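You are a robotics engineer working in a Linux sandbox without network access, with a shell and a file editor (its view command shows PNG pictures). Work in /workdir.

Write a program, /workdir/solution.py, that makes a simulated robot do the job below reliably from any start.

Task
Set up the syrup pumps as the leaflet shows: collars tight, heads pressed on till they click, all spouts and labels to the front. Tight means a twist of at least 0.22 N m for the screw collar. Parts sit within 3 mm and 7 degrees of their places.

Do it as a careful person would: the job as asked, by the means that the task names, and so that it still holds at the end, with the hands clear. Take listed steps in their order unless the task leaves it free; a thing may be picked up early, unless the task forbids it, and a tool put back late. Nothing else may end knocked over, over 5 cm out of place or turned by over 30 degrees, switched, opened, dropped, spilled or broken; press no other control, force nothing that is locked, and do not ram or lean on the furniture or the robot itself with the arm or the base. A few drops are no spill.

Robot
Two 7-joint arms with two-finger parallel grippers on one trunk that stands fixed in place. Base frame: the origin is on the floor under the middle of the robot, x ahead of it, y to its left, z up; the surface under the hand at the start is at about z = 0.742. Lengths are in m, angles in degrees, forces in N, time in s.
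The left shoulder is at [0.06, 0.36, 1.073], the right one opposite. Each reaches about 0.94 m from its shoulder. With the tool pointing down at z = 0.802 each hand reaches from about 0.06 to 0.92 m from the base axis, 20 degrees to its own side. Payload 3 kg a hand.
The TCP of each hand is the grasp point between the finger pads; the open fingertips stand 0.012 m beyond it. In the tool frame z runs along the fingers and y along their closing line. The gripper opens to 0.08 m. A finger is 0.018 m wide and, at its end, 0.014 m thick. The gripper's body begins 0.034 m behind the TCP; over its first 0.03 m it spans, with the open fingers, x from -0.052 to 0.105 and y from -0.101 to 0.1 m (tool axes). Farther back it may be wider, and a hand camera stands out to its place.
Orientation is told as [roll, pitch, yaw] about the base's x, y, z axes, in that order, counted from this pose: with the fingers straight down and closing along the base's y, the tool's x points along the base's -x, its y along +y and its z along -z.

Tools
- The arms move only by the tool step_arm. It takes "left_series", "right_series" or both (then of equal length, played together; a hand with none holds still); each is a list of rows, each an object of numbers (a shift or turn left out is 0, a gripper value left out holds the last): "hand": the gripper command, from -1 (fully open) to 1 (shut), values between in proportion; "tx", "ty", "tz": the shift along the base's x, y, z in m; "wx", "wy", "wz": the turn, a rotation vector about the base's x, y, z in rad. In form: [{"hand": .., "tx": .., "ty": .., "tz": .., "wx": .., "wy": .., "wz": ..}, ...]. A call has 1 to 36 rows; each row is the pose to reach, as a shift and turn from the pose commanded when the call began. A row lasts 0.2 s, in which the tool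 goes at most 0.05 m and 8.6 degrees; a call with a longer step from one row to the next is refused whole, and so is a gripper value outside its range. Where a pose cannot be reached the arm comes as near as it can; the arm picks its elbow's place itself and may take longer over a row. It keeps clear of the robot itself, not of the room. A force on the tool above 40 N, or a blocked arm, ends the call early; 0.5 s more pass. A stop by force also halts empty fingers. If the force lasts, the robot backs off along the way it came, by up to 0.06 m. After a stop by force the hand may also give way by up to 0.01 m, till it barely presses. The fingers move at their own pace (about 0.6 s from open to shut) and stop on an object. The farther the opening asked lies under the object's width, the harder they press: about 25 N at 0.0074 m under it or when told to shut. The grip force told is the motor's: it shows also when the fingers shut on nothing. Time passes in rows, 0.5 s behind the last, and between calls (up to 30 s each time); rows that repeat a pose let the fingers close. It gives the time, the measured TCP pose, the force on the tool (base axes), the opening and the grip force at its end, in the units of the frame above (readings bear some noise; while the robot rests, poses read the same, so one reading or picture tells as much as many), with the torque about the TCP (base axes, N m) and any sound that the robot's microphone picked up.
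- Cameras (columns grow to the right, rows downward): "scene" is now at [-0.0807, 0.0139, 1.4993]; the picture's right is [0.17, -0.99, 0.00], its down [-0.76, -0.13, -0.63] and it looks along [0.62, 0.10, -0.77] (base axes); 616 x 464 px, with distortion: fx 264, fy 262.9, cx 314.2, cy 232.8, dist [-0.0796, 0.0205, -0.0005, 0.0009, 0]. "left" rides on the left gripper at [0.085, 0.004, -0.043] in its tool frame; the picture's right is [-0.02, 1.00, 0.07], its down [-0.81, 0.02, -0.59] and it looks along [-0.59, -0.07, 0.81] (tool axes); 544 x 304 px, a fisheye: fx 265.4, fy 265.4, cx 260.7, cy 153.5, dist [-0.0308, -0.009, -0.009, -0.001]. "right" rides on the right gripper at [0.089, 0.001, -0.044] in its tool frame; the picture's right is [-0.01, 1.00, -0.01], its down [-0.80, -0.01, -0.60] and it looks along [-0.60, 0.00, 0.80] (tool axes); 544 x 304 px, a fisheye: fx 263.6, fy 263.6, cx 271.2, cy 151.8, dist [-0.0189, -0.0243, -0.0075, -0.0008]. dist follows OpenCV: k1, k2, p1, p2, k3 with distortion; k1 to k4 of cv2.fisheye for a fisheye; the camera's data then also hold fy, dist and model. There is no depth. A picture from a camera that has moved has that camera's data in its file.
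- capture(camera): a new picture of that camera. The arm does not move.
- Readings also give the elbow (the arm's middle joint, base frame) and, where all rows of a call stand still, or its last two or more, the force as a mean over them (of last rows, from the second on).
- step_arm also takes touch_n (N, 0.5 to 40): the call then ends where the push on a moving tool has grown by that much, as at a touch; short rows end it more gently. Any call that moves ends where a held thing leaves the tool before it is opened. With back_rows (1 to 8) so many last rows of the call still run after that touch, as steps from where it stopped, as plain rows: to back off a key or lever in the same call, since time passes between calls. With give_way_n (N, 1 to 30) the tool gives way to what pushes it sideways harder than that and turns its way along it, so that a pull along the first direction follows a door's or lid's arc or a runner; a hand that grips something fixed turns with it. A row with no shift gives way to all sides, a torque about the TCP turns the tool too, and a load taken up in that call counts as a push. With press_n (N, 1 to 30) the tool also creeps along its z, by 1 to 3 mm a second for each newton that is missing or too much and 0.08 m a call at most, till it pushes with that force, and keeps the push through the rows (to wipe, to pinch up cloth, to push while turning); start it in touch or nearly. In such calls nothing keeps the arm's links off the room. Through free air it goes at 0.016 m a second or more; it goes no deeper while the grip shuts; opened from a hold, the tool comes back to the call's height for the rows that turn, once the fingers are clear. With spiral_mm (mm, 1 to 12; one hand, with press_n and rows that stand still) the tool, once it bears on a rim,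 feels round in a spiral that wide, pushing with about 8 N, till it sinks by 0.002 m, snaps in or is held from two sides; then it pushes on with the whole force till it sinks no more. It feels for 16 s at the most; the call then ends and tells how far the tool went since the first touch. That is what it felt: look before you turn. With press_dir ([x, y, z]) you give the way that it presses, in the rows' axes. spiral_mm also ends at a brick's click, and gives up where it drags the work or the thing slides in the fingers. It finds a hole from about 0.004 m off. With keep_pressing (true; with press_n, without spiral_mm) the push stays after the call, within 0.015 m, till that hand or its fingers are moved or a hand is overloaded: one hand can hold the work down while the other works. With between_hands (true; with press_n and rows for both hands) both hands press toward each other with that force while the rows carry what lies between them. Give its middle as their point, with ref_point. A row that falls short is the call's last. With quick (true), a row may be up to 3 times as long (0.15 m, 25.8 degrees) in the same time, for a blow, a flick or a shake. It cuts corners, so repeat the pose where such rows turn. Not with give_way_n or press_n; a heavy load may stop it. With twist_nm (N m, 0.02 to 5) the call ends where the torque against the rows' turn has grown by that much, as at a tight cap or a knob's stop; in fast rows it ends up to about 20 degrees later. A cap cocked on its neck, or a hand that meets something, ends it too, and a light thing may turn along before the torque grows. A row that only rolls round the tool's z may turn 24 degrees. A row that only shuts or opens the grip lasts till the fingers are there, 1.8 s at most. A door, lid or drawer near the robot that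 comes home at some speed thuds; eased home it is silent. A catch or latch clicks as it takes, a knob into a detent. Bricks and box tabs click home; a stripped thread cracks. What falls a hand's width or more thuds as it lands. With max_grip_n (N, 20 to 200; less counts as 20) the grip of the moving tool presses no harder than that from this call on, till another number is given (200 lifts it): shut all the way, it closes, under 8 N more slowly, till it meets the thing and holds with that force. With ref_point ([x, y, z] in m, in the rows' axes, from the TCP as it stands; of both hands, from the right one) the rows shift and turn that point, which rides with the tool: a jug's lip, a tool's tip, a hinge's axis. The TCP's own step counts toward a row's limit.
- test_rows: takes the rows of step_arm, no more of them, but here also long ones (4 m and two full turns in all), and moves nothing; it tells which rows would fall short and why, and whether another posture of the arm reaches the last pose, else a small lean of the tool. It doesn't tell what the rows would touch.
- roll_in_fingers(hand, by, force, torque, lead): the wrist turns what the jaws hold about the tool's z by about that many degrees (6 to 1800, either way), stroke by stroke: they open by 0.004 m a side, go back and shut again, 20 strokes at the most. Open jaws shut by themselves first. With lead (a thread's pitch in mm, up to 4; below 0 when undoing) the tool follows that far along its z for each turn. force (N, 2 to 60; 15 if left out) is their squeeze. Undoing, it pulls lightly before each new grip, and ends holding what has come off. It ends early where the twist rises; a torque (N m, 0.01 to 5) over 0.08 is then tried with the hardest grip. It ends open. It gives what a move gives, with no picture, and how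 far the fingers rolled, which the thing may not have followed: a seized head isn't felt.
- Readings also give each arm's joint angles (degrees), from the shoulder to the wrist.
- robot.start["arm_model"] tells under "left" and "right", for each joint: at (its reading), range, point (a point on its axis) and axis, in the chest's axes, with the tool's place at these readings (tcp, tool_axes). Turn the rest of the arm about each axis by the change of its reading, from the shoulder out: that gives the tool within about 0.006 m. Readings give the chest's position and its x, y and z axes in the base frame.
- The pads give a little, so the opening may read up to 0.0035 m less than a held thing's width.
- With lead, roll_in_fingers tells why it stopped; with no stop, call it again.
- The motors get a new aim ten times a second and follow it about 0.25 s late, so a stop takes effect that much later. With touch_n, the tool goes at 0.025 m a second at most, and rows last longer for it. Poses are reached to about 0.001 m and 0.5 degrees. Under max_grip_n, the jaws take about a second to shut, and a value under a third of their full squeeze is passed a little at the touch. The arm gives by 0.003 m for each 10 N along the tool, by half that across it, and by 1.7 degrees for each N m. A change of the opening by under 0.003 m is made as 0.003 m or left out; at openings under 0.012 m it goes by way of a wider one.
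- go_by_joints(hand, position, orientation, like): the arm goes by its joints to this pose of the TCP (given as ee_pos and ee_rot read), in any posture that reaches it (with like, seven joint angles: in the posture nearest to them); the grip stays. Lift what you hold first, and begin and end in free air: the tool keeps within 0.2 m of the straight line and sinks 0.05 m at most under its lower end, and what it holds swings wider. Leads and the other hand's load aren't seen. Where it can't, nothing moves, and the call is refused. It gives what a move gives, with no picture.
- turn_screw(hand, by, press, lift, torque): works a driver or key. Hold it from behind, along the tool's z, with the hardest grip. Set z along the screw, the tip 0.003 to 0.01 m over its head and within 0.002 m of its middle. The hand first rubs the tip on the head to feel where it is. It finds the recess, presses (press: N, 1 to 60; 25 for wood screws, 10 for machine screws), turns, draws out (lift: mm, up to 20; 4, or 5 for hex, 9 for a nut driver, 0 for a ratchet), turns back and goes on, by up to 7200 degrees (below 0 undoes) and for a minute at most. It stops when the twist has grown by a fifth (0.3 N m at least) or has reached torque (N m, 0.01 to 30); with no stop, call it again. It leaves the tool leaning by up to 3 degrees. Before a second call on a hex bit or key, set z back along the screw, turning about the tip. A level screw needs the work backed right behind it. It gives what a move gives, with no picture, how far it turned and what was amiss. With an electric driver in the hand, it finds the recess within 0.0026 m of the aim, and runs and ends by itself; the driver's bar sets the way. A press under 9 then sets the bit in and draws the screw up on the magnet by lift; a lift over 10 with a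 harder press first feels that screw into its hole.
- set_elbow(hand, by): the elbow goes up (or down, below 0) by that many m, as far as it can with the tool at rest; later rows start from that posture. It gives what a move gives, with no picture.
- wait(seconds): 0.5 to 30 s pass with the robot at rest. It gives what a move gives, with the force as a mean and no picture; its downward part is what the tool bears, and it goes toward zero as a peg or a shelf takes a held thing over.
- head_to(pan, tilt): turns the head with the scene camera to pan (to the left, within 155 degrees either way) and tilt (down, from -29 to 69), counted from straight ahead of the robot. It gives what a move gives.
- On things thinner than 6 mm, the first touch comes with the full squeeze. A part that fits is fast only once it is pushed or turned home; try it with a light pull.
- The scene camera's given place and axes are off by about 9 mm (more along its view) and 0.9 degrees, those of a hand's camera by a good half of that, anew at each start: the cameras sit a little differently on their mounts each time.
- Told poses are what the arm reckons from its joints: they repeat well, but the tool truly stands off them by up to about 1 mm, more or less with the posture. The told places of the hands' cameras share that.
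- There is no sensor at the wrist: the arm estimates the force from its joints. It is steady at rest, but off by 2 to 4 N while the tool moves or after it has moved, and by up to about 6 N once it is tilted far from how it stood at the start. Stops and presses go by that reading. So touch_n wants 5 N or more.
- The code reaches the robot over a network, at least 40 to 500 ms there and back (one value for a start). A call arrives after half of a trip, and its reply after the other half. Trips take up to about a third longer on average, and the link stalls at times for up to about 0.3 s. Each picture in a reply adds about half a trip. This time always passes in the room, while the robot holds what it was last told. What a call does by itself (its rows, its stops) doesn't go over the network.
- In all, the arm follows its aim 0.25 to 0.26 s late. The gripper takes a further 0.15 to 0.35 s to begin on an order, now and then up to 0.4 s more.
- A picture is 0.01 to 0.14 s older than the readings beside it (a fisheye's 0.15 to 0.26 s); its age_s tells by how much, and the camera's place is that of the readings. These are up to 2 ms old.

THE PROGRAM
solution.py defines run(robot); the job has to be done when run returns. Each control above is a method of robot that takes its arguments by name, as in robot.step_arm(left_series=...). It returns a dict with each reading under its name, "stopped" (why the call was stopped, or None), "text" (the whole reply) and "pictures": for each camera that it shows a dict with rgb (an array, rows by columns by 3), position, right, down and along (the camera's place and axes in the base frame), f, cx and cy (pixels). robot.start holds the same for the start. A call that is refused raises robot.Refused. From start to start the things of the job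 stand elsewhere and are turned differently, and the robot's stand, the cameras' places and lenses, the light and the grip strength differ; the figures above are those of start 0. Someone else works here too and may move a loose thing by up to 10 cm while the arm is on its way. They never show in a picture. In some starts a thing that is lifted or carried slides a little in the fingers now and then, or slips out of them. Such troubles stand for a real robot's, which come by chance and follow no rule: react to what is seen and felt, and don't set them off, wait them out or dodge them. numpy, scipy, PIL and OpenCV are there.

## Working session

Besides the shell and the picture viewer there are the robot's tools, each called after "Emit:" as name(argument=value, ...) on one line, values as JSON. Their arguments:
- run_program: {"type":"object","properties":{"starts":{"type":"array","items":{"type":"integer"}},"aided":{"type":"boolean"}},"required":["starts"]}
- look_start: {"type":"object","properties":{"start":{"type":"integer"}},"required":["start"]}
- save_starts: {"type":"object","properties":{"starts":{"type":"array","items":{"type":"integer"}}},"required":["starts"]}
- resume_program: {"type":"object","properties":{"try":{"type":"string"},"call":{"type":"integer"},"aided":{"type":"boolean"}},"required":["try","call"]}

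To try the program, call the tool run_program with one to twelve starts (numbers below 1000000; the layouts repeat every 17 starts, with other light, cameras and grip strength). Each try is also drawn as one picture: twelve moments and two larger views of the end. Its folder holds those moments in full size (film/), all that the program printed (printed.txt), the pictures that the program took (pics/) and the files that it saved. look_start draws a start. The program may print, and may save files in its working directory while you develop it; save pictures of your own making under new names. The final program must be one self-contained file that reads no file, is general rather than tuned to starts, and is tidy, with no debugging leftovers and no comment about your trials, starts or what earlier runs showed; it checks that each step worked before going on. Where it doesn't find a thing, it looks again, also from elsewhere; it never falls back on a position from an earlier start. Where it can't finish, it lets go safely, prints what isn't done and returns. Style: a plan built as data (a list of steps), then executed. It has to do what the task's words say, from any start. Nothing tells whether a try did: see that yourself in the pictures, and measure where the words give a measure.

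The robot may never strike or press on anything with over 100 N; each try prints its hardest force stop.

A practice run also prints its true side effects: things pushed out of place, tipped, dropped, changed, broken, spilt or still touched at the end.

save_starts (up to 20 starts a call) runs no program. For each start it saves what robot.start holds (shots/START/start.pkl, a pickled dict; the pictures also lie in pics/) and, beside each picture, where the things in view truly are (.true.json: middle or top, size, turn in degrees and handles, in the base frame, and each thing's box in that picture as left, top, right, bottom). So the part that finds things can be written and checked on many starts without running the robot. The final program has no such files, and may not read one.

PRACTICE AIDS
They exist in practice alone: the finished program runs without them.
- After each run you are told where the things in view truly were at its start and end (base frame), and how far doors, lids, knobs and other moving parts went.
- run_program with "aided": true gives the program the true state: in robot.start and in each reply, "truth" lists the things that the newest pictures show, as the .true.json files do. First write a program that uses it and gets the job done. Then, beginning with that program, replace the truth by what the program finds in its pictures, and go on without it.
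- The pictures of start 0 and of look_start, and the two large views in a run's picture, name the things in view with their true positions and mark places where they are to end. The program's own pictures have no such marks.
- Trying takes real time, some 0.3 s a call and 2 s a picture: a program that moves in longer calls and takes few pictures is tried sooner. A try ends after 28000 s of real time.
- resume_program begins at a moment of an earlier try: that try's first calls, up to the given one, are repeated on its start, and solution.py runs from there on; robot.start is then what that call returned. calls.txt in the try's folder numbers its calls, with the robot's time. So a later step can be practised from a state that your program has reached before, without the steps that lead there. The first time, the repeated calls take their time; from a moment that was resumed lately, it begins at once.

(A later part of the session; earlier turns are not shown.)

```bash
cd /workdir && cat src/25_* src/30_* src/35_*
```

```text
def colour_logs(rgb):
    """Redness, yellowness and brightness; a camera's cast and the light only add to these."""
    logs = np.log(rgb + 6)
    return np.stack([logs[..., 0] - logs[..., 1], logs[..., 1] - logs[..., 2], logs.max(-1)], -1)


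def rises(values, low, high):
    """0 at low, 1 at high."""
    return np.clip((values - low) / (high - low), 0, 1)


def learn_table_tint(views, height):
    """Notes on each mount how its camera shows the table top, which covers most of the work area."""
    area = np.stack(np.meshgrid(np.linspace(0.45, 0.85, 40), np.linspace(-0.4, 0.6, 100), [height]), -1).reshape(-1, 3)
    for mount in {view.mount for view in views}:
        samples = [view.sample(view.image, pixels[inside])
                   for view in views if view.mount is mount for pixels, inside in [view.project(area)]]
        logs = colour_logs(np.vstack(samples))
        mount.table_tint = np.median(logs, axis=0)
        for reach in (0.1, 0.05):
            alike = np.linalg.norm((logs - mount.table_tint)[:, :2], axis=1) < reach
            mount.table_tint = np.median(logs[alike], axis=0)


def table_mask(logs):
    """The even stretches of a picture that have the table's colour somewhere; sheen and soft shadows belong to them."""
    smooth = cv2.GaussianBlur(logs * np.float32([2, 2, 1]), (0, 0), 1.0)
    slope = np.sqrt(sum(np.square(change).sum(-1) for change in np.gradient(smooth, axis=(0, 1))))
    tint = np.linalg.norm(smooth[..., :2], axis=-1) / 2
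    stretches = ndimage.label(ndimage.binary_opening((slope < 0.028) & (tint < 0.2), np.ones((3, 3))))[0]
    share = np.bincount(stretches.ravel(), ((tint < 0.05) & (logs[..., 2] > -0.6)).ravel()) / np.bincount(stretches.ravel())
    return (share > 0.2)[stretches] & (stretches > 0)


def colour_maps(view):
    """For each material, how much every pixel looks like it (0 to 1). Colours count from the table's."""
    logs = (colour_logs(view.image) - view.mount.table_tint).astype(np.float32)
    table = table_mask(logs)
    red, yellow, light = np.moveaxis(logs, -1, 0)
    if table.mean() > 0.03:
        light = light - np.percentile(light[table], 60).astype(np.float32)
    warm = red + yellow
    saturation = np.maximum(warm, red + 0.1) - 0.2
    chroma = np.exp(light) * (1 - np.exp(-saturation))
    tinted = rises(warm, 0.04, 0.13)
    vivid = rises(saturation - 0.5 * light, 0.45, 0.8) * rises(chroma, 0.15, 0.3)
    wood = (1 - vivid) * rises(saturation, 0.14, 0.3) * rises(light, -0.7, -0.3)
    bright = (1 - vivid) * rises(light + 0.55 * tinted, 0.15, 0.55)
    maps = {"vivid": vivid, "wood": wood, "white": bright * rises(saturation, 0.45, 0.2),
            "metal": bright * rises(saturation, 0.6, 0.25),
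            "dark": rises(chroma, 0.36, 0.2) * rises(light - tinted, -0.65, -1.3)}
    for name in ("wood", "white"):
        maps[name] = cv2.morphologyEx(maps[name], cv2.MORPH_OPEN, np.ones((3, 3)))
    return {"table": table.astype(np.float32), **{name: likeness * ~table for name, likeness in maps.items()}}

# ---------------------------------------------------------------------------------------------- edge fitting

@dataclass
class Edges:
    """Points on a body's edges as one picture shows them."""
    points: np.ndarray      # in the base frame
    pixels: np.ndarray
    normals: np.ndarray     # across the edge in the picture, outward on an outline
    gains: np.ndarray       # pixels along the normal for each m that the point moves
    outline: np.ndarray     # whether the body ends here


def visible_edges(body, view, others, inner=False, limit=260):
    """Points on the body's outline and, if asked, on its inner edges."""
    shape, eye = body.shape, view.eye
    sight = body.to_model(eye) - shape.edge_points
    facing = np.einsum("nij,nj->ni", shape.edge_normals, sight) > 0
    sharp = np.einsum("ni,ni->n", shape.edge_normals[:, 0], shape.edge_normals[:, 1]) < 0.5
    rim = facing[:, 0] != facing[:, 1]
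    chosen = np.flatnonzero(rim | (sharp & facing[:, 0] & inner))
    outward = unit(shape.edge_normals[chosen].sum(1)) @ body.pose[:3, :3].T
    points = body.to_base(shape.edge_points[chosen])
    across = unit(np.cross(shape.edge_directions[chosen] @ body.pose[:3, :3].T, points - eye))
    across *= np.where(np.einsum("ni,ni->n", across, outward) < 0, -1, 1)[:, None]
    probes = points + 0.4 * MM * np.where(rim[chosen, None], across, outward)
    own = body.entry(eye, probes)
    keep = np.flatnonzero(own > 1 if inner else np.isinf(own))
    keep = keep[view.unhidden(probes[keep] + 1.5 * MM * unit(eye - probes[keep]), others, 0.5 * MM,
                              fingers=body is not view.pads)]
    keep = keep[::len(keep) // (limit * (3 if inner else 1)) + 1]
    points, across = points[keep], across[keep]
    pixels = view.project(points)[0]
    slopes = (view.project(points[:, None] + 0.1 * MM * np.eye(3))[0] - pixels[:, None]) / (0.1 * MM)
    along = np.einsum("nij,ni->nj", slopes, np.cross(across, points - eye))
    normals = unit(along[:, ::-1] * (1, -1))
    normals *= np.where(np.einsum("nij,ni,nj->n", slopes, across, normals) < 0, -1, 1)[:, None]
    return Edges(points, pixels, normals, np.einsum("nij,nj->ni", slopes, normals), np.isinf(own[keep]))


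def match_edges(body, view, edges, reach):
    """How many pixels along its normal each edge lies in the picture, and how clear it is there (0 to 1)."""
    steps = np.arange(-reach - 2.0, reach + 2.1, 0.5)
    line = edges.pixels[:, None] + steps[:, None] * edges.normals[:, None]
    aside = 1.5 * (edges.normals[:, ::-1] * (1, -1))[:, None]
    profile = sum(view.sample(view.light, line + side * aside) for side in (-1, 0, 1)) / 3
    change = np.linalg.norm(profile[:, 4:-2] - profile[:, 2:-4], axis=-1)
    before, peak, after = change[:, :-2], change[:, 1:-1], change[:, 2:]
    logs = np.log(profile ** (1 / GAMMA) + 25)
    contrast = np.linalg.norm(logs[:, 6:-2] - logs[:, 2:-6], axis=-1)
    own = view.sample(view.colours[body.colour] - view.colours["table"], line)
    if body.colour == "dark":
        own = 0.3 * own - logs @ (-1, 0.7, 2)
    right_way = np.where(edges.outline[:, None], np.clip(0.4 + 1.2 * (own[:, :-8] - own[:, 8:]), 0.1, 1), 1)
    merit = ((peak >= before) & (peak > after)) * right_way * contrast ** 2 / (contrast ** 2 + 0.09 ** 2)
    offsets = steps[4:-4]
    best = np.argmax(merit ** 2 * contrast ** 0.3 * np.exp(-(offsets / reach) ** 2), axis=1)
    at = np.arange(len(best)), best
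    bend = np.minimum(before[at] - 2 * peak[at] + after[at], -1e-6)
    return offsets[best] + np.clip(0.25 * (before[at] - after[at]) / bend, -0.5, 0.5), merit[at]


def edge_equations(body, view, others, reach):
    """Edges, their offsets in the picture, and robust weights."""
    inner = body.kind in ("rack", "trough") and reach <= 3
    edges = visible_edges(body, view, [other for other in others if other is not body], inner)
    offsets, merit = match_edges(body, view, edges, reach)
    return edges, offsets, merit / (1 + (offsets / (0.3 * reach)) ** 2)


def motion_rows(edges, pivot):
    """How each edge offset answers to a twist about the pivot."""
    return np.hstack([edges.gains, np.cross(edges.points - pivot, edges.gains)])


def fit(body, views, others, slack, reaches, stray=0.6 * MM):
    """Moves the body onto its edges in the views; returns the share of its visible edges that they confirm.

    slack is how far each part of a twist may be expected to go (or their covariance), and stray how far the body
    may seem to lie off in a single view."""
    start, strays, confirmed = body.pose, np.zeros((len(views), 3)), 0.0
    prior = np.eye(6 + strays.size) / stray ** 2
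    prior[:6, :6] = np.linalg.inv(np.diag(np.square(slack)) if np.ndim(slack) == 1 else slack)
    for reach in reaches:
        normal, pull = prior.copy(), prior @ np.r_[twist_between(body.pose, start), -strays.ravel()]
        seen = confirmed = 0.0
        for i, view in enumerate(views):
            edges, offsets, weights = edge_equations(body.at(shift(strays[i]) @ body.pose), view, others, reach)
            rows = np.hstack([motion_rows(edges, body.pose[:3, 3]), edges.gains])
            where = np.r_[:6, 6 + 3 * i:9 + 3 * i]
            normal[np.ix_(where, where)] += EDGE_TRUST * rows.T @ (rows * weights[:, None])
            pull[where] += EDGE_TRUST * rows.T @ (offsets * weights)
            seen, confirmed = seen + len(weights), confirmed + weights.sum()
        step = np.linalg.solve(normal, pull)
        body.pose, strays = nudged(body.pose, step[:6]), strays + step[6:].reshape(-1, 3)
        confirmed /= max(seen, 12)
    return confirmed


def settle(body, views, others):
    """As fit, for a thing at rest that was roughly found: it keeps its height and tilt unless it is clearly propped up."""
    wide = (20, 20, 14, 14) * (body.kind in ("rack", "stand", "board", "holder"))
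    level = fit(body, views, others, LEVEL_SLACK, wide + FAR[1:])
    tipped = body.at(body.pose)
    free = fit(tipped, views, others, FREE_SLACK, FAR[2:])
    before, after = body.corners[:, 2], tipped.corners[:, 2]
    if free > level + 0.08 and np.abs(after - before).max() > 4 * MM and after.min() > before.min() - 2.5 * MM:
        body.pose = tipped.pose
        return free
    return level


def calibrate(world, views, bodies, reaches):
    """Fits the bodies' places, the kit's scale, the table's height and the cameras' mounts to all views at once.

    Each hand's own finger pads help, since they are where the tool is."""
    mounts = list({id(view.mount): view.mount for view in views}.values())
    column = {id(thing): 2 + 6 * i for i, thing in enumerate([*mounts, *views, *bodies])}
    size = 2 + 6 * len(column)

    def block(thing):
        return column[id(thing)] + np.arange(6)

    for reach in reaches:
        normal, pull = np.zeros((size, size)), np.zeros(size)
        normal[[0, 1], [0, 1]] = 1 / np.square([0.03, world.table_slack])
        priors = [(m, MOUNT_SLACK, twist_between(m.error, pose())) for m in mounts]
        priors += [(view, WOBBLE_SLACK, -view.wobble) for view in views]
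        priors += [(body, LEVEL_SLACK, np.zeros(6)) for body in bodies]
        for thing, slack, wish in priors:
            normal[block(thing), block(thing)] += 1 / slack ** 2
            pull[block(thing)] += wish / slack ** 2
        for view, body in itertools.product(views, bodies):
            edges, offsets, weights = edge_equations(body, view, world.bodies(), reach)
            camera = -motion_rows(edges, view.eye)
            growth = np.einsum("ni,ni->n", edges.gains, edges.points - (*body.pose[:2, 3], world.table))
            rows = np.column_stack([growth, edges.gains[:, 2], camera @ np.kron(np.eye(2), view.told[:3, :3]),
                                    camera, motion_rows(edges, body.pose[:3, 3])])
            where = np.r_[0, 1, block(view.mount), block(view), block(body)]
            normal[np.ix_(where, where)] += EDGE_TRUST * rows.T @ (rows * weights[:, None])
            pull[where] += EDGE_TRUST * rows.T @ (offsets * weights)
        for view in (view for view in views if view.pads):
            edges, offsets, weights = edge_equations(view.pads, view, [], reach + 2)
            rows, where = -motion_rows(edges, view.eye), block(view.mount)
            offsets, rows = offsets + rows @ view.wobble, rows @ np.kron(np.eye(2), view.told[:3, :3])
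            normal[np.ix_(where, where)] += PAD_TRUST * rows.T @ (rows * weights[:, None])
            pull[where] += PAD_TRUST * rows.T @ (offsets * weights)
        step = np.linalg.solve(normal, pull)
        world.resize(1 + step[0], step[1])
        for mount in mounts:
            mount.error = nudged(mount.error, step[block(mount)])
        for view in views:
            view.wobble = view.wobble + step[block(view)]
        for body in bodies:
            body.pose = nudged(body.pose, step[block(body)] * (1, 1, 0, 0, 0, 1))


EDGE_TRUST, PAD_TRUST = 0.25, 0.08
MOUNT_SLACK = np.array([4 * MM] * 3 + [0.008] * 3)
WOBBLE_SLACK = np.array([0.3 * MM] * 3 + [0.0008] * 3)
LEVEL_SLACK = np.array([10 * MM, 10 * MM, 0.01 * MM, 1e-4, 1e-4, 0.3])
FREE_SLACK = np.array([10 * MM, 10 * MM, 3 * MM, 0.15, 0.15, 0.3])
STILL_SLACK = np.array([0.8 * MM, 0.8 * MM, 0.01 * MM, 1e-4, 1e-4, 0.012])
NEAR, FAR = (4, 3, 3, 2, 2), (15, 11, 8, 6, 4, 3, 2, 2)



# ---------------------------------------------------------------------------------------------- searching

def colour_volume(views, colour, blockers, grid):
    """How well all the views that see a grid point agree on the colour there."""
    total, weight = np.zeros(grid.shape[:-1], np.float32), np.zeros(grid.shape[:-1], np.float32)
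    for view in views:
        pixels, inside = view.project(grid)
        distance = np.linalg.norm(grid[inside] - view.eye, axis=-1)
        maps = np.dstack([np.sqrt(view.colours[colour]), view.depth_map(blockers, colour)])
        likeness, free = view.sample(maps, pixels[inside]).T
        seen = (distance < free) * 0.3 / np.maximum(distance, 0.2)
        total[inside] += seen * likeness
        weight[inside] += seen
    return (total / (weight + 0.15)) ** 3


def probe_points(body, margin, count=70):
    """Points just inside and well outside the body, for telling its colour from its surroundings."""
    shape = body.shape
    inner, around = (body.to_base(shape.skin + depth * shape.skin_normals) for depth in (-1.5 * MM, margin))
    low, high = inner[:, 2].min() - 2 * MM, inner[:, 2].max() + 2 * MM
    around = around[(around[:, 2] > low) & (around[:, 2] < high)]
    for drop in np.arange(0, high - low, margin):
        around = around[body.distance(around - drop * Z) > 0.7 * margin]
    picker = np.random.default_rng(0)
    return picker.choice(inner, count), picker.choice(around, count)


def search(body, rests, yaws, views, blockers, region, cell):
    """Likely poses of the body with their scores, best first: rest poses, turned and shifted within the region."""
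    probes = [probe_points(body.at(rest), max(6 * MM, 1.7 * cell)) for rest in rests]
    everything = np.vstack([points for both in probes for points in both])
    pad = int(np.linalg.norm(everything[:, :2], axis=1).max() / cell) + 2
    floor, storey = everything[:, 2].min(), 1.5 * cell
    xs, ys = (np.arange(low - pad * cell, high + pad * cell, cell) for low, high in zip(*region))
    zs = np.arange(floor, everything[:, 2].max() + storey, storey)
    grid = np.stack(np.meshgrid(zs, xs, ys, indexing="ij"), -1)[..., [1, 2, 0]].astype(np.float32)
    volume = colour_volume(views, body.colour, blockers, grid)
    width, length = len(xs) - 2 * pad, len(ys) - 2 * pad
    found = []
    for rest, (inner, around) in zip(rests, probes):
        scores = np.zeros((len(yaws), width, length), np.float32)
        for score, yaw in zip(scores, yaws):
            for points, gather in ((inner, np.add), (around, np.subtract)):
                cells = (apply(turn(Z, yaw), points) - floor * Z) / (cell, cell, storey) + (pad, pad, 0)
                for i, j, k in cells.round().astype(int):
                    gather(score, volume[k, i:i + width, j:j + length], out=score)
        best = scores.max(0) / len(inner)
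        peaks = np.argwhere((best == ndimage.maximum_filter(best, 9)) & (best > 0.04))
        found += [(best[i, j], shift((xs[i + pad], ys[j + pad], 0)) @ turn(Z, yaws[scores[:, i, j].argmax()]) @ rest)
                  for i, j in peaks]
    return sorted(found, key=lambda entry: -entry[0])


def colour_contrast(body, places, views, others):
    """For each place, how much more the views show the body's colour within it than around it."""
    probes = body.to_model(np.stack(probe_points(body, 8 * MM)))
    likeness = colour_volume(views, body.colour, others, np.stack([body.at(p).to_base(probes) for p in places]))
    return likeness.mean(2) @ (1, -1)


def nearest_views(views, body, others, count=6):
    points = body.to_base(body.shape.cloud[::len(body.shape.cloud) // 20])
    return sorted(views, key=lambda view: -view.unhidden(points, others).mean()
                  / np.linalg.norm(view.eye - body.middle))[:count]
```

```bash
cd /workdir && cat src/40_*
```

```text
# ---------------------------------------------------------------------------------------------- the work area

NOMINAL_TABLE = 0.742
WORK_AREA = np.array([(0.2, -0.62), (1.02, 0.8)])

# For each kind: the search grid (mm), the yaws to try, and the ways it can rest as (roll, pitch, mm above the table).
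SEARCHES = {
    "rack": (8, range(-88, 92, 4), [(0, 0, 0)]),
    "leaflet foot": (8, range(-45, 48, 3), [(0, 0, 0)]),
    "stand": (8, range(-90, 90, 5), [(0, 0, 0)]),
    "holder": (5, range(-90, 90, 3), [(0, 0, 0)]),
    "board": (6, range(-90, 90, 5), [(0, 0, 0)]),
    "trough": (4, range(-90, 90, 3), [(0, 0, 0)]),
    "plate": (3, range(-90, 90, 10), [(0, 0, 5), (0, 90, 0), (0, 90, 15)]),
    "bottle": (6, range(0, 360, 10), [(0, 0, 0), (0, 90, 0)]),
    "stem": (4, range(0, 360, 6), [(0, 0, 6), (0, 83, 0), (0, 105, 0)]),
    "collar": (4, range(0, 180, 15), [(0, 0, 0), (0, 90, 0)]),
    "head": (3, range(0, 360, 5), [(0, 0, 0), (0, 0, 12), (0, 15, 0), (0, 15, 12), (0, -12, 12),
                                   (75, 0, 0), (-75, 0, 0), (180, 0, 0)]),
}

# Where the print is on the front face and a plain patch to compare it with (heights), the half width of both,
# how much paler than the plain patch the print looks, and the turns that change nothing but the print's place.
PRINTS = {"bottle": ((52, 80), (36, 44), 17, 0.5, [turn(Z, angle) for angle in (0, 90, 180, 270)]),
          "plate": ((21.5, 27.5), (31.5, 34.5), 17, 0.2, [pose(), turn(Z, 180), turn(X, 180), turn(Y, 180)])}

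# The merits from which a thing counts as found in a search, and as confirmed by close views.
FOUND, CONFIRMED = 0.1, 0.22


class World:
    """What is known of the table and the things on it."""

    def __init__(self):
        self.table, self.table_slack, self.scale = NOMINAL_TABLE, 10 * MM, 0.97
        self.outline = self.bare = None
        self.known = []

    def bodies(self, *kinds, but=()):
        return [body for body in self.known if (not kinds or body.kind in kinds) and body not in but]

    def new_body(self, kind):
        return Body(kind, shape_of(kind), shift(self.table * Z), self.scale, COLOURS[kind])

    def resize(self, factor, rise):
        for body in self.known:
            body.scale *= factor
            body.pose = shift(((body.pose[2, 3] - self.table) * (factor - 1) + rise) * Z) @ body.pose
        self.scale *= factor
        self.table += rise

    def cloud(self, but=()):
        """Points all over the known things."""
        return np.vstack([np.empty((0, 3))] + [body.to_base(body.shape.cloud) for body in self.bodies(but=but)])

    def headroom(self, points, but=()):
        """How far each point lies above the height at which it can pass over everything near it."""
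        cell, corner, cloud = 0.01, np.array([-0.5, -1.2]), self.cloud(but)
        heights = np.full((240, 240), self.table + (0.125 if len(self.bodies("stem")) == 3 else 0.175))
        np.maximum.at(heights, tuple(((cloud[:, :2] - corner) / cell).astype(int).T), cloud[:, 2])
        cells = np.moveaxis(((points[..., :2] - corner) / cell).astype(int), -1, 0)
        return points[..., 2] - ndimage.maximum_filter(heights, 7)[tuple(cells)] - 0.02

    def resting(self, body, roll, pitch, height):
        """The body's pose when it rests this way over the base's origin."""
        tipped = body.at(turn(Y, pitch) @ turn(X, roll))
        lowest = tipped.corners[:, 2].min()
        return shift((*-tipped.middle[:2], self.table + height * MM * body.scale - lowest)) @ tipped.pose

    def find_table(self, views):
        """Notes the outline of the table top, and points in the midst of its bare stretches."""
        grid = np.stack(np.meshgrid(np.arange(0.1, 1.3, 0.01), np.arange(-0.8, 1.0, 0.01), [self.table]), -1)[:, :, 0]
        bare = ndimage.binary_opening(colour_volume(views, "table", [], grid) > 0.15, np.ones((5, 5)))
        patches = ndimage.label(bare)[0]
        large = (np.bincount(patches.ravel()) > 200)[patches] & bare
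        if not large.any():
            raise Trouble("the table top is not in sight")
        self.outline = ConvexHull(grid[large, :2]).equations
        self.bare = grid[ndimage.distance_transform_edt(large) > 3]

    def inside_table(self, points, front=True):
        """How far each point lies within the table's edges, with or without the edge that faces the robot."""
        edges = self.outline[front | (self.outline[:, 0] > -0.7)]
        return -(points[..., :2] @ edges[:, :2].T + edges[:, 2]).max(-1)

    def off_the_walls(self, tools):
        """At which of the poses the hand and the wrist keep away from whatever stands round the table."""
        points = np.stack([tools[..., :3, 3] - back * tools[..., :3, 2] for back in (0, 0.25)])
        return self.inside_table(points, front=False).min(0) > 0.05

    def free_places(self, body):
        """Poses in which the body can be put down with room round it: upright, or lying as it does."""
        cloud = self.cloud(but=[body])[::7]
        apart = np.linalg.norm(self.bare[:, None, :2] - cloud[:, :2], axis=2) - 0.06 * (cloud[:, 2] > self.table + 0.04)
        room = np.minimum(apart.min(1), self.inside_table(self.bare)) - body.shape.radius
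        merit = np.minimum(room, 0.04) - 0.15 * np.linalg.norm(self.bare[:, :2] - (0.52, 0), axis=1)
        spots = []
        for point in self.bare[np.argsort(-merit)]:
            if len(spots) < 5 and all(np.linalg.norm(point - spot) > 0.07 for spot in spots):
                spots.append(point)
        rests = [self.resting(body, *SEARCHES[body.kind][2][body.kind == "stem"][:2], 0)]
        if body.pose[2, 2] < 0.8:
            rests.append(self.resting(body, *roll_pitch_yaw(body.pose)[:2], 0))
        return [shift(spot * (1, 1, 0)) @ turn(Z, yaw) @ rest
                for spot in spots for yaw in range(0, 360, 30) for rest in rests]

    def candidates(self, kind, views, count, region=WORK_AREA, but=()):
        """The places on the table where the colours suggest a thing of this kind."""
        body, (cell, yaws, rests) = self.new_body(kind), SEARCHES[kind]
        rests = [self.resting(body, *rest) for rest in rests]
        found = search(body, rests, yaws, views, self.bodies(but=but), region, cell * MM)
        chosen = []
        for trial in (body.at(place) for _, place in found):
            crowd = sum(gap_between(trial.pose, other.pose)[0] < 0.03 for other in chosen)
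            if len(chosen) < count and crowd < min(len(rests), 4) and self.inside_table(trial.middle) > -0.01:
                chosen.append(trial)
        return [trial.at(trial.pose @ turn(Z, spin)) for trial in chosen
                for spin in ((0, 30, 60) if kind == "bottle" and trial.pose[2, 2] > 0.9 else (0,))]

    def stock_places(self, kind, views, but=()):
        """The places in the stem stand or the plate holder where a thing of this kind may be."""
        body = self.new_body(kind)
        if kind == "stem":
            return [body.at(stand.pose @ shift(np.array([0, y, STAND_FOOT]) * MM * self.scale))
                    for stand in self.bodies("stand") for y in (-STAND_PITCH, 0, STAND_PITCH)]
        places = [holder.pose @ shift(np.array([0, y, HOLDER_FOOT]) * MM * self.scale)
                  for holder in self.bodies("holder") for y in range(-96, 97, 8)]
        if kind != "plate" or not places:
            return []
        scores = colour_contrast(body, places, views, self.bodies(but=but))
        return [body.at(places[i]) for i in np.flatnonzero(scores > 0.4 * scores.max())]

    def best_of(self, trials, views, count=1, but=()):
        """Fits the trials to the views and returns the best ones that don't overlap anything."""
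        others, merits, chosen = self.bodies(but=but), {}, []
        for trial in trials:
            near = nearest_views(views, trial, others)
            edges = settle(trial, near, others)
            merits[trial] = edges * np.sqrt(max(colour_contrast(trial, [trial.pose], near, others)[0], 0))
        for trial in sorted(trials, key=merits.get, reverse=True):
            inner = probe_points(trial, 6 * MM)[0]
            if (merits[trial] > max([FOUND] + [0.5 * merits[best] for best in chosen])
                    and all(np.mean(other.distance(inner) < -2 * MM) < 0.2 for other in others)
                    and all(np.mean(other.distance(inner) < 2 * MM) < 0.2 for other in chosen)):
                chosen.append(trial)
        return chosen[:count]

    def gather(self, kind, count, views):
        """Adds things of this kind until so many are known; returns whether they are."""
        for attempt in range(count + 1):
            missing = count - len(self.bodies(kind))
            if missing:
                trials = self.candidates(kind, views, 6 + 4 * missing) if attempt else self.stock_places(kind, views)
                self.known += self.best_of(trials, views, missing)
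        return len(self.bodies(kind)) == count

    def find_leaflet(self, views):
        """The leaflet stands behind the rack and has a size of its own."""
        region = np.array([(self.bodies("rack")[0].pose[0, 3] + 0.05, -0.3), (1.15, 0.8)])
        trials = [replace(self.new_body("leaflet"), pose=foot.pose, scale=scale)
                  for foot in self.candidates("leaflet foot", views, 3, region)
                  for scale in np.arange(0.88, 1.14, 0.04)]
        merits = [fit(trial, nearest_views(views, trial, self.known), self.known, 4 * LEVEL_SLACK,
                      (24, 24, 16, 16, 10, 8)) for trial in trials]
        return [trials[np.argmax(merits)]] if trials and max(merits) > 0.3 else []

    def tint_of(self, body, views, but=()):
        points, others = probe_points(body, 6 * MM, 200)[0], self.bodies(but=[body, *but])
        logs = np.vstack([colour_logs(view.sample(view.image, view.project(points)[0]))[view.unhidden(points, others)]
                          - view.mount.table_tint for view in nearest_views(views, body, others)])
        strength = np.linalg.norm(logs[:, :2], axis=1)
        return np.median(logs[strength >= np.percentile(strength, 40)], axis=0)

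    def tell_flavours(self, three, views):
        for body in three:
            body.tint = self.tint_of(body, views)
        for body, flavour in zip(three, flavours_of([body.tint for body in three])):
            body.flavour = flavour

    def find_again(self, part, views, region):
        """Looks for the part within the region, and for the other parts that have left their places there."""
        lost = [part] + [body for body in self.bodies(*GRIPS, but=[part]) if not body.fast
                         and np.all(body.middle[:2] == np.clip(body.middle[:2], *region))
                         and table_shows_through(body, views, self.bodies(but=[body]), share=0.15)]
        while lost:
            body = lost[0]
            trials = self.stock_places(body.kind, views, lost) + self.candidates(body.kind, views, 12, region, lost)
            found = self.best_of(trials, views, sum(other.kind == body.kind for other in lost), lost)
            if body.tint is not None:
                found.sort(key=lambda trial: np.linalg.norm(self.tint_of(trial, views, lost) - body.tint))
            if found:
                body.pose, body.fallen = found[0].pose, False
            lost.pop(0).steady = False

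    def open_points(self, body):
        """Points on the body that no other thing encloses."""
        points = body.to_base(body.shape.cloud[::len(body.shape.cloud) // 60])
        free = np.min([other.distance(points) for other in self.bodies(but=[body])], axis=0) > 0
        return points[free] if free.sum() > 3 else points

    def confirm(self, body, views, least=CONFIRMED):
        """Whether the views show the body where it is thought to be; if so, they refine its pose a little."""
        others, still, moved = self.bodies(but=[body]), body.at(body.pose), body.at(body.pose)
        merit = fit(still, views, others, STILL_SLACK, NEAR)
        if merit < least or table_shows_through(still, views, others):
            return False
        if settle(moved, views, others) > merit + 0.15 and still.distance(moved.corners).max() > 7 * MM:
            return False
        body.pose = still.pose
        return True

    def remeasure(self, body, views):
        """Fits a body that may have moved by a little; returns whether the views show it."""
        others, seen = self.bodies(but=[body]), body.at(body.pose)
        body.steady = settle(seen, views, others) > CONFIRMED and not table_shows_through(seen, views, others)
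        if body.steady:
            body.pose = seen.pose
        return body.steady


def table_shows_through(body, views, others, share=0.015):
    """Whether the views show bare table where the body should be."""
    points = probe_points(body, 6 * MM, 400)[0]
    bare = np.concatenate([view.sample(view.colours["table"], view.project(points)[0])[view.unhidden(points, others)]
                           for view in views])
    return bare.sum() > share * max(len(bare), 200)


def faces_of(body):
    """The body turned in each way that changes nothing but the place of its print."""
    middle = shift(body.scale * body.shape.middle)
    return [body.at(body.pose @ middle @ turned @ inverse(middle)) for turned in PRINTS[body.kind][4]]


def print_score(body, views, others):
    """How surely the print is where the model has it (0 to 1); unseen, it is less likely to be upside down."""
    points, weight = body.to_base(print_patches(body)), 0.2
    total = weight * (0.5 if body.pose[2, 2] > -0.5 else 0.3)
    for view in views:
        sight = view.eye - points[0].mean(0)
        seen = view.unhidden(points.reshape(-1, 3), others, 1.5 * MM).reshape(2, -1)
        clarity = (-unit(sight) @ body.pose[:3, 0] - 0.35) / np.linalg.norm(sight)
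        if clarity > 0 and seen.mean(1).min() > 0.6:
            logs = colour_logs(view.sample(view.image, view.project(points)[0])) - view.mount.table_tint
            vivid = np.average(np.linalg.norm(logs[..., :2] - 0.1, axis=-1), 1, seen)
            total += clarity * rises(1 - vivid[0] / vivid[1], 0, PRINTS[body.kind][3])
            weight += clarity
    return total / weight


def print_patches(body):
    """Points of the model on its print, and on a plain patch of the same face."""
    printed, plain, half = PRINTS[body.kind][:3]
    return np.stack([np.stack(np.meshgrid(body.shape.low[0] / MM, np.linspace(-half, half, 18),
                                          np.linspace(*heights, 6)), -1).reshape(-1, 3) * MM
                     for heights in (printed, plain)])


def flavours_of(tints):
    """Berry is the reddest of three tints, and honey the yellower and brighter of the other two."""
    berry = np.argmax(np.dot(tints, (1, -1, 0)))
    maple, honey = (i for i in np.argsort(np.dot(tints, (-2, 1, 1.5))) if i != berry)
    names = {berry: "berry", maple: "maple", honey: "honey"}
    return [names[i] for i in range(3)]


def leaflet_panel(leaflet, rows=60, columns=120):
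    """A grid of points over the leaflet's last panel, which shows the station from above."""
    across, up = np.meshgrid(np.linspace(-8, -198, columns), np.linspace(0.32, 0.01, rows))
    return leaflet.to_base(np.stack([144 * up, across, 265 * up], -1) * MM)


def read_leaflet(leaflet, view):
    """The flavours from left to right, or None if the drawing does not show clearly."""
    logs = colour_logs(view.sample(view.image, view.project(leaflet_panel(leaflet))[0]))
    logs -= np.median(logs[logs[..., 2] > np.percentile(logs[..., 2], 70)], axis=0)
    ink = ndimage.binary_opening(logs[..., 2] < -0.2, np.ones((5, 5)))
    rows, columns = np.flatnonzero(ink.mean(1) > 0.3), np.flatnonzero(ink.mean(0) > 0.4)
    if not (35 < len(rows) < 56 and 62 < len(columns) < 88):
        return None
    bottles = logs[rows[len(rows) // 12:len(rows) * 5 // 12]][:, columns[5:-5]]
    tints = []
    for bottle in np.array_split(bottles, 3, axis=1):
        strength = np.linalg.norm(bottle[..., :2], axis=-1) * np.exp(bottle[..., 2])
        tints.append(bottle[strength >= np.percentile(strength, 80)].mean(0))
    return flavours_of(tints) if np.linalg.norm(np.array(tints)[:, :2], axis=1).min() > 0.12 else None
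```

```bash
cd /workdir && cat src/50_* src/55_*
```

```text
# ---------------------------------------------------------------------------------------------- arms

DOWN = pose(np.diag([-1.0, 1.0, -1.0]))
FULL_OPENING = 0.08
ROW_TIME, ROW_TURN, MAX_ROWS = 0.2, 8.0, 36
TRAVEL_SPEED, NEAR_SPEED, TOUCH_SPEED = 0.2, 0.06, 0.015
LEAST_ELBOW_BEND, WRIST_MIDDLE = 30.0, -45.0


class Kinematics:
    """Forward and inverse kinematics of one arm, for many postures at a time. Joint angles are in rad."""

    def __init__(self, model, chest):
        self.zero = np.radians(model["at"])
        self.low, self.high = np.radians(model["range"]).T
        self.low[3] = max(self.low[3], np.radians(LEAST_ELBOW_BEND))
        self.points = apply(chest, model["point"])
        self.axes = unit(np.array(model["axis"]) @ chest[:3, :3].T)
        self.tool = chest @ pose(Rotation.from_matrix(np.transpose(model["tool_axes"])).as_matrix(), model["tcp"])

    def forward(self, joints):
        """The tool's rotation and position, and each joint's point and axis."""
        rotation, offset = np.tile(np.eye(3), (len(joints), 1, 1)), np.zeros((len(joints), 3))
        points, axes = [], []
        for angle, point, axis in zip((joints - self.zero).T, self.points, self.axes):
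            points.append(rotation @ point + offset)
            axes.append(rotation @ axis)
            cross = np.cross(np.eye(3), axis)
            sine, cosine = np.sin(angle)[:, None, None], np.cos(angle)[:, None, None]
            rotation = rotation @ (np.eye(3) + sine * cross + (1 - cosine) * (cross @ cross))
            offset = points[-1] - rotation @ point
        return (rotation @ self.tool[:3, :3], rotation @ self.tool[:3, 3] + offset,
                np.stack(points, 1), np.stack(axes, 1))

    def solve(self, targets):
        """Elbow-up postures for the poses, and the degrees that each has to spare (below 0: out of reach)."""
        targets = np.asarray(targets)
        wrist = targets[:, :3, 3] - 0.2 * targets[:, :3, 2] - self.points[0]
        joints = np.tile(np.radians([0.0, 15, 0, 115, 0, 50, WRIST_MIDDLE]), (len(targets), 1))
        joints[:, 0] = np.arctan2(wrist[:, 1], np.maximum(wrist[:, 0], 0.1)) * self.axes[0, 2]
        freedom = np.array([1, 1, 0.25, 1, 1, 1])
        for _ in range(30):
            rotation, position, points, axes = self.forward(joints)
            error = np.hstack([targets[:, :3, 3] - position, 0.3 * (targets[:, :3, 2] - rotation[:, :, 2])])
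            slopes = np.concatenate([np.cross(axes, position[:, None] - points),
                                     0.3 * np.cross(axes, rotation[:, None, :, 2])], 2)[:, :6] * freedom[:, None]
            step = np.linalg.solve(slopes @ slopes.transpose(0, 2, 1) + 2e-4 * np.eye(6), slopes @ error[..., None])
            step = step[..., 0] * freedom
            step *= np.minimum(1, 0.4 / np.maximum(np.abs(step).max(1, keepdims=True), 1e-9))
            joints[:, :6] = np.clip(joints[:, :6] + step, self.low[:6], self.high[:6])
        rotation, _, _, axes = self.forward(joints)
        have, want = rotation[:, :, 0], targets[:, :3, 0]
        joints[:, 6] += np.arctan2(np.einsum("ni,ni->n", np.cross(have, want), axes[:, 6]),
                                   np.einsum("ni,ni->n", have, want))
        spare = np.degrees(np.minimum(joints - self.low, self.high - joints).min(1))
        return joints, np.where(np.linalg.norm(error, axis=1) < 1 * MM, spare, -99.0)

    def sweep(self, first, second, count=24):
        """The tool's poses while the joints go straight from one posture to another."""
        return np.array([pose(*both) for both in zip(*self.forward(np.linspace(first, second, count))[:2])])

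    def heading_change(self, first, second):
        """How far the tool turns about the vertical in that sweep."""
        rotations = Rotation.from_matrix(self.sweep(first, second)[:, :3, :3])
        return np.degrees((rotations[1:] * rotations[:-1].inv()).as_rotvec()[:, 2].sum())


def glide(start, end, speed, spin=0.0):
    """One pose per row from start to end; of the ways round the vertical, the one nearest to spin is taken."""
    x, y, z, w = Rotation.from_matrix(end[:3, :3] @ start[:3, :3].T).as_quat()
    yaw = np.degrees(2 * np.arctan2(z, w)) if np.hypot(z, w) > 0.05 * np.hypot(x, y) else 0.0
    yaw += 360 * round((spin - yaw) / 360)
    lean = twist_between(start, turn(Z, -yaw) @ end)[3:]
    travel = end[:3, 3] - start[:3, 3]
    count = max(1, int(np.ceil(max(np.linalg.norm(travel) / (speed * ROW_TIME),
                                   np.hypot(yaw, np.degrees(np.linalg.norm(lean))) / ROW_TURN))))
    return [pose(turn(Z, yaw * t)[:3, :3] @ Rotation.from_rotvec(lean * t).as_matrix() @ start[:3, :3],
                 start[:3, 3] + travel * t) for t in np.arange(1, count + 1) / count]


class Link:
    """The robot's calls, with its latest readings and a count of the clicks that it has heard."""

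    def __init__(self, robot):
        self.robot = robot
        self.readings = dict(robot.start)
        self.clicks = 0

    def call(self, name, **arguments):
        try:
            reply = getattr(self.robot, name)(**arguments)
        except self.robot.Refused as refusal:
            raise Refusal(f"{name} was refused: {refusal}") from refusal
        self.readings.update(reply)
        self.clicks += any(sound in str(reply.get("heard")) for sound in ("snap", "click"))
        return reply


class Arm:
    """One arm with its gripper and camera.

    aim is the pose from which the next rows count; load is the part that it holds, and grip how it holds it."""

    def __init__(self, link, side):
        start = link.readings
        chest = pose(Rotation.from_matrix(np.transpose(start["chest axes"])).as_matrix(), start["chest position"])
        self.link, self.side = link, side
        self.kinematics = Kinematics(start["arm_model"][side], chest)
        self.mount = Mount()
        self.told_camera = inverse(self.pose) @ View(start["pictures"][side], self.mount, self.pose, 0).told
        self.shoulder = self.kinematics.points[0]
        self.outward = np.sign(self.shoulder[1])
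        self.home = self.parking_place(0.0)
        self.aim = self.pose
        self.load = self.grip = self.partner = None

    def parking_place(self, aside):
        """A pose close to the shoulder, this far toward the arm's own side."""
        return shift(self.shoulder + (np.sqrt(0.27 ** 2 - aside ** 2), aside * self.outward, 0.07)) @ DOWN

    def reading(self, name):
        return np.asarray(self.link.readings[f"{self.side}_{name}"], float)

    @property
    def pose(self):
        rotation = Rotation.from_euler("xyz", self.reading("ee_rot"), degrees=True).as_matrix()
        return pose(rotation, self.reading("ee_pos")) @ DOWN

    @property
    def joints(self):
        return np.radians(self.reading("joint angles"))

    @property
    def opening(self):
        return float(self.reading("width"))

    @property
    def camera(self):
        """The camera's pose in the tool frame."""
        return self.told_camera @ self.mount.error

    def spare(self, tools):
        """The degrees that the joints have to spare at each pose; below 0 out of reach or at the other arm's home."""
        apart = np.linalg.norm(np.asarray(tools)[:, :2, 3] - self.partner.home[:2, 3], axis=1)
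        return np.where(apart > 0.28, self.kinematics.solve(tools)[1], -99.0)

    def viewpoint(self, target, distance, yaw, lean):
        """The tool pose that puts the target in the middle of the picture."""
        tool = turn(Z, yaw) @ turn(Y, lean) @ DOWN
        return shift(target - apply(tool @ self.camera, distance * Z)) @ tool

    def picture(self):
        reply = self.link.call("capture", camera=self.side)
        return View(reply["pictures"][self.side], self.mount, self.pose, self.opening)

    def route(self, target, speed):
        """Rows straight to the target, turning the way that the wrist's range allows."""
        spin = 0.0
        if gap_between(self.pose, target)[1] > 20:
            spin = self.kinematics.heading_change(self.joints, self.kinematics.solve([target])[0][0])
        return glide(self.pose, target, speed, spin)

    def command(self, name, **arguments):
        """Makes a call that moves this arm. The load goes along, and has to be there afterwards."""
        reply = self.link.call(name, **arguments)
        self.aim = self.pose
        if self.load is not None:
            self.load.pose = self.pose @ inverse(self.grip.tool)
            if "left the tool" in (reply["stopped"] or "") or self.opening < 0.6 * self.grip.width - 2.5 * MM:
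                part, self.load = self.load, None
                part.fallen = True
                raise Trouble(f"the {part.kind} has slipped out of the fingers")
        return reply

    def follow(self, poses, opening=None, **options):
        """Plays the poses as rows; returns the last reply, which tells whether something stopped them."""
        hand = {} if opening is None else {"hand": float(np.clip(1 - 2 * opening / FULL_OPENING, -1, 1))}
        for first in range(0, len(poses), MAX_ROWS):
            chunk = poses[first:first + MAX_ROWS]
            rows = [dict(zip(("tx", "ty", "tz", "wx", "wy", "wz"), twist_between(self.aim, p).tolist()), **hand)
                    for p in chunk]
            reply = self.command("step_arm", **{f"{self.side}_series": rows}, **options)
            distance, angle = gap_between(self.pose, chunk[-1])
            if reply["stopped"] or distance > 0.01:
                break
            if distance < 2 * MM and angle < 1.5 and "press_n" not in options:
                self.aim = nudged(chunk[-1], 0.35 * twist_between(chunk[-1], self.pose))
        return reply

    def check_arrival(self, target, reply):
        distance, angle = gap_between(self.pose, target)
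        if distance > 6 * MM or angle > 4:
            raise Trouble(f"the {self.side} arm did not arrive: {reply['stopped'] or 'it fell short'}")

    def move(self, target, speed=NEAR_SPEED, **options):
        """Moves straight to the target. After a press the rows count from too deep, so a second go may be needed."""
        for least_distance, least_angle in ((0.2 * MM, 0.3), (3 * MM, 3)):
            distance, angle = gap_between(self.pose, target)
            if distance < least_distance and angle < least_angle:
                return
            reply = self.follow([*self.route(target, speed), target], **options)
            if reply["stopped"]:
                break
        self.check_arrival(target, reply)

    def hop(self, target, posture):
        """Goes to the target by the joints, which keeps the elbow in its place, or else straight."""
        try:
            reply = self.command("go_by_joints", hand=self.side, position=target[:3, 3].tolist(),
                                 orientation=roll_pitch_yaw(target @ DOWN).tolist(), like=np.degrees(posture).tolist())
            self.check_arrival(target, reply)
        except Refusal:
            self.move(target, TRAVEL_SPEED)

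    def creep(self, target):
        """Moves among the things, and stops at an unforeseen touch."""
        self.move(target, touch_n=9)

    def feel(self, target, force=5.5):
        """Moves toward the target till the tool or its load touches something; returns whether it did."""
        return bool(self.follow(self.route(target, TOUCH_SPEED), touch_n=force)["stopped"])

    def press_down(self, force, rows=10, **options):
        self.follow([self.aim] * rows, press_n=force, press_dir=[0, 0, -1], **options)

    def set_opening(self, opening):
        self.follow([self.aim] * 2, opening)

    def mean_torque(self, count):
        """The torque on the tool about the vertical, as the mean of several readings."""
        return np.mean([self.link.call("wait", seconds=0.5)[f"{self.side}_ft_torque"][2] for _ in range(count)])


# ---------------------------------------------------------------------------------------------- grasp planning

def directions(axis, first, angles):
    return [apply(turn(axis, angle), first) for angle in angles]


# Where each kind can be held: the point between the pads (mm), the closing directions, the width (mm), how far
# the point lies beyond the TCP (mm), a cost, and how far above its seat the part is let go in this grip (mm;
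# inf: the grip is no good for seating it).
GRIPS = {
    "trough": [((x, 0, 14), [X], 3, 6.5, 2, 0) for x in (-24.4, 24.4)]
    + [((0, y, 13), [X], 51.8, 7.5, 0, 0) for y in (-BAY_PITCH / 2, BAY_PITCH / 2)],
    "plate": [((0, 0, 24), [Y], 51.6, 5, 0, 0), ((0, 0, 33), [X], 5.2, 7.5, 2, 6.5)]
    + [((0, 0, z), [Y], 51.6, depth, 1, 0) for z in (10, 18.6) for depth in (10.7, 13)],
    "bottle": [((0, 0, 119.5), [X, Y], 56, -30, 0, 0), ((0, 0, 112), directions(Z, Y, (0, 45, 90, 135)), 32.2, 5, 2, 0)]
    + [((s * 16 * axis[1], s * 16 * axis[0], 82), [axis], 56, 4, 1, 0) for axis in (X, Y) for s in (-1, 1)],
    "stem": [((0, 0, 132), directions(Z, Y, range(0, 180, 30)), 14.6, 2, 0, 0)],
    "collar": [((0, 0, z), directions(Z, Y, range(0, 180, 30)), 43.6, 7, 0, 0) for z in (16, 4.6)],
    "head": [((0, 0, 23.3), [Y], 33, 2, 0, 0), ((0, 0, 23.3), directions(Z, Y, (-35, 35)), 33, 2, 1, 0)]
    + [((x, 0, 18), directions(X, Y, (0, 75, 105)), 7.4, 5, 2, np.inf) for x in (-40, -58)],
}
LEAST_GAP, LEAST_ROOM, AWKWARD = 3.5 * MM, 1.2 * MM, 6.0


@dataclass(eq=False)
class Grip:
    """A way to hold a part. tool is the TCP's pose in the part's frame; in a rough grip the part may turn."""
    tool: np.ndarray
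    width: float
    cost: float = 0.0
    drop: float = 0.0
    rough: bool = False


@dataclass
class Leg:
    """One arm takes the part in this grip and brings it to this pose."""
    arm: Arm
    grip: Grip
    place: np.ndarray


def clearance(tool, opening, cloud):
    """How near the gripper comes to the cloud, up to 20 mm."""
    local = apply(inverse(tool), cloud)
    local = local[(local[:, 2] < 0.032) & (np.abs(local[:, :2]).max(1) < 0.135)]
    return gripper_shape(round(opening / MM)).distance(local).min(initial=0.02)


def gripper_cloud(tools, opening=FULL_OPENING):
    """Points all over the gripper, for one pose or for each of many."""
    tools = np.asarray(tools)
    return gripper_shape(round(opening / MM)).cloud @ tools[..., :3, :3].swapaxes(-1, -2) + tools[..., None, :3, 3]


@lru_cache(None)
def grips_of(kind, scale):
    """Each listed way to hold the part, from every direction in which the gripper gets there."""
    cloud, grips = scale * shape_of(kind).cloud, []
    for point, axes, width, depth, cost, drop in GRIPS[kind]:
        for axis, side, tilt in itertools.product(axes, (0, 180), range(0, 360, 15)):
            tool = (shift(np.array(point) * MM * scale) @ swing(Y, axis) @ turn(Z, side) @ turn(Y, tilt) @ DOWN
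                    @ shift(-depth * MM * Z))
            grip = Grip(tool, width * MM * scale, cost, drop * MM)
            if clearance(tool, grip.width + 2 * LEAST_GAP, cloud) > 2 * MM:
                grips.append(grip)
    return grips


def rough_grip(part, x, y, z, yaw, lean, roll):
    """The grip with the fingertips' lower edge at this point (mm, from the part's middle), if it would hold."""
    tool = (shift(part.middle + np.array([x, y, z]) * MM) @ turn(Z, yaw) @ turn(X, roll) @ turn(Y, lean)
            @ shift(np.array([np.clip(-lean, -9, 9), 0, FINGERTIP]) * MM) @ DOWN)
    tool = inverse(part.pose) @ tool
    skin = apply(inverse(tool), part.scale * part.shape.skin)
    between = np.abs(skin - 3 * MM * Z)[:, ::2].max(1) < 9 * MM
    if not between.any():
        return None
    across, facing = skin[between, 1], part.shape.skin_normals[between] @ tool[:3, 1]
    low, high = across.min(), across.max()
    square = min(facing[across > high - 3 * MM].max(), -facing[across < low + 3 * MM].min())
    tool, opening = tool @ shift((low + high) / 2 * Y), high - low + 2 * LEAST_GAP
    if square < 0.8 or opening > FULL_OPENING or clearance(tool, opening, part.scale * part.shape.cloud) < 1 * MM:
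        return None
    bite = FINGERTIP * MM - skin[between, 2].min()
    cost = 15 * (1 - square) + 50 * abs(skin[:, 0].mean()) + 2 * rises(bite, 6 * MM, 2 * MM)
    return Grip(tool, high - low, cost, rough=True)


class Planner:
    """Chooses the arm and the grip for bringing a part somewhere, with a change of grip on the way if need be."""

    def __init__(self, world, arms):
        self.world, self.arms = world, arms

    def costs(self, part, places, grips, aloft=False):
        """How awkward it is for each arm to hold the part at each place in each grip (inf: impossible)."""
        table, cloud = self.world.table, self.world.cloud(but=[part])
        tools = (np.array(places)[:, None] @ np.array([grip.tool for grip in grips])).reshape(-1, 4, 4)
        openings = np.tile([grip.width + 2 * LEAST_GAP for grip in grips], len(places))
        lowest = [part.at(place).corners[:, 2].min() for place in places]
        lifts = np.repeat(np.maximum(table + 0.195 - np.array(lowest), 0.02), len(grips))
        _, firsts, copies = np.unique(np.column_stack([tools.reshape(-1, 16), openings]).round(4) + 0.0, axis=0,
                                      return_index=True, return_inverse=True)
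        tools, openings, lifts = tools[firsts], openings[firsts], lifts[firsts]
        costs = np.full((len(self.arms), len(tools)), np.inf)
        for cost, arm in zip(costs, self.arms):
            inward = -arm.outward * tools[:, 1, 2]
            tried = np.flatnonzero((tools[:, 2, 2] < 0.1) & (inward > (0.45 if aloft else -0.8)))
            lifted = tools[tried] + lifts[tried, None, None] * (shift(Z) - pose())
            spare = np.min([arm.spare(poses) for poses in (tools[tried], lifted, tools[tried] @ shift(-0.06 * Z))], 0)
            cost[tried] = np.where(spare > 4, 1.5 * rises(spare, 30, 4), np.inf)
        for i in np.flatnonzero(np.isfinite(costs).any(0)):
            above_table = gripper_cloud(tools[i], openings[i])[:, 2].min() > table + 0.5 * MM
            room = clearance(tools[i], openings[i], cloud) if above_table else 0.0
            lean = 0.0 if aloft else angle_between(tools[i, :3, 2], -Z)
            costs[:, i] += 2 * rises(room, 10 * MM, 0) ** 2 + lean / 12 if room > LEAST_ROOM else np.inf
        costs += 4 * ~self.world.off_the_walls(tools)
        return costs[:, copies.ravel()].reshape(len(self.arms), len(places), len(grips))

    def seating_costs(self, part, goals, grips):
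        """As costs, for the poses at which the part is let go."""
        costs = np.full((len(self.arms), len(goals), len(grips)), np.inf)
        for drop in {grip.drop for grip in grips} - {np.inf}:
            same = [i for i, grip in enumerate(grips) if grip.drop == drop]
            costs[..., same] = self.costs(part, [shift(drop * Z) @ goal for goal in goals], [grips[i] for i in same])
        return costs

    def direct(self, grips, costs, places):
        """The cheapest single leg, if there is one."""
        arm, place, grip = np.unravel_index(costs.argmin(), costs.shape)
        return [Leg(self.arms[arm], grips[grip], places[place])] if np.isfinite(costs.min()) else []

    def handed_over(self, part, grips, taking, leaving, places):
        """The cheapest two legs with a handover in the air between them, if there are any."""
        firsts, seconds = (np.argsort(cost.min((0, 1)))[:min(60, np.isfinite(cost.min((0, 1))).sum())]
                           for cost in (taking, leaving))
        if not len(firsts) or not len(seconds):
            return []
        stops = [shift((0.5, 0, self.world.table + 0.36)) @ turn(Z, yaw) @ pose(rotation)
                 @ shift(-part.scale * part.shape.middle)
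                 for rotation in Rotation.create_group("I").as_matrix() for yaw in (0, 25, 50)]
        giving = self.costs(part, stops, [grips[i] for i in firsts], aloft=True) + taking[..., firsts]
        getting = self.costs(part, stops, [grips[i] for i in seconds], aloft=True) + leaving.min(1)[:, None, seconds]
        room = np.array([[clearance(grips[j].tool, grips[j].width + 4 * LEAST_GAP,
                                    gripper_cloud(grips[i].tool, grips[i].width + 2 * LEAST_GAP))
                          for j in seconds] for i in firsts])
        totals = giving[..., None] + getting[::-1, :, None] + np.where(room > 4 * MM, -150 * room, np.inf)
        if np.isinf(totals.min()):
            return []
        giver, stop, first, second = np.unravel_index(totals.argmin(), totals.shape)
        place = places[leaving[1 - giver, :, seconds[second]].argmin()]
        return [Leg(self.arms[giver], grips[firsts[first]], stops[stop]),
                Leg(self.arms[1 - giver], grips[seconds[second]], place)]

    def pulled_clear(self, part, rests):
        """A leg to one of the rests in any grip that gets at the part. Random grips are varied toward more room."""
        picker, cloud = np.random.default_rng(0), self.world.cloud(but=[part])
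        points = (picker.choice(part.to_base(part.shape.cloud), 3000) - part.middle) / MM
        trials, found = np.hstack([points, picker.uniform(-1, 1, (3000, 3)) * (180, 50, 15)]), []
        for _ in range(7):
            fresh = [(trial, grip) for trial in trials for grip in [rough_grip(part, *trial)] if grip]
            tools = np.array([part.pose @ grip.tool for _, grip in fresh]).reshape(-1, 4, 4)
            for i in np.flatnonzero(np.max([arm.spare(tools) for arm in self.arms], 0) > 8):
                opening = fresh[i][1].width + 2 * LEAST_GAP
                room = min(clearance(tools[i], opening, cloud), 2.5 * MM,
                           gripper_cloud(tools[i], opening)[:, 2].min() - self.world.table + 1.5 * MM)
                found.append((fresh[i][1].cost - 2 * room / MM, *fresh[i]))
            found.sort(key=lambda entry: entry[0])
            best = list({(entry[1][3] // 30, entry[1][4] // 30): entry for entry in reversed(found)}.values())
            best = sorted(best, key=lambda entry: entry[0])[:12]
            if not best:
                return []
            trials = np.repeat([trial for _, trial, _ in best], 80, axis=0)
            trials += picker.normal(size=trials.shape) * picker.uniform(size=(len(trials), 1)) * (6, 6, 2, 12, 8, 4)
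        grips = [grip for _, _, grip in best]
        taking = self.costs(part, [part.pose], grips) + [grip.cost for grip in grips]
        return self.direct(grips, taking + self.costs(part, rests, grips), rests)

    def legs(self, part, goals):
        """The legs to one of the goals, or else to a place on the table where the part can be taken anew.

        Also returns whether they end at a goal."""
        grips = grips_of(part.kind, part.scale)
        own = np.array([grip.cost for grip in grips])
        taking = self.costs(part, [part.pose], grips) + own
        seating = self.seating_costs(part, goals, grips)
        if (taking + seating).min() < AWKWARD:
            return self.direct(grips, taking + seating, goals), True
        rests = self.world.free_places(part)
        resting = self.costs(part, rests, grips)
        onward = (resting + own + seating.min(1, keepdims=True)).min((0, 2), keepdims=True)
        if (taking + resting + onward).min() < (2 * taking + seating).min() - 2:
            return self.direct(grips, taking + resting + onward, rests), False
        legs = (self.direct(grips, taking + seating, goals)
                or self.handed_over(part, grips, taking, seating + own, goals))
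        if legs:
            return legs, True
        legs = (self.handed_over(part, grips, taking, resting + own + onward, rests)
                or self.direct(grips, taking + resting, rests) or self.pulled_clear(part, rests))
        if not legs:
            raise Impasse(f"the fingers can't get at the {part.kind}")
        return legs, False

    def opening_for(self, part, tool, width):
        """The opening that leaves the fingers most room, both toward the part and toward other things."""
        cloud = self.world.cloud(but=[part])
        openings = [min(width + 2 * gap, FULL_OPENING) for gap in (LEAST_GAP, 5 * MM, 7 * MM, 9 * MM)]
        return max(openings, key=lambda opening: min((opening - width) / 2, clearance(tool, opening, cloud)))
```

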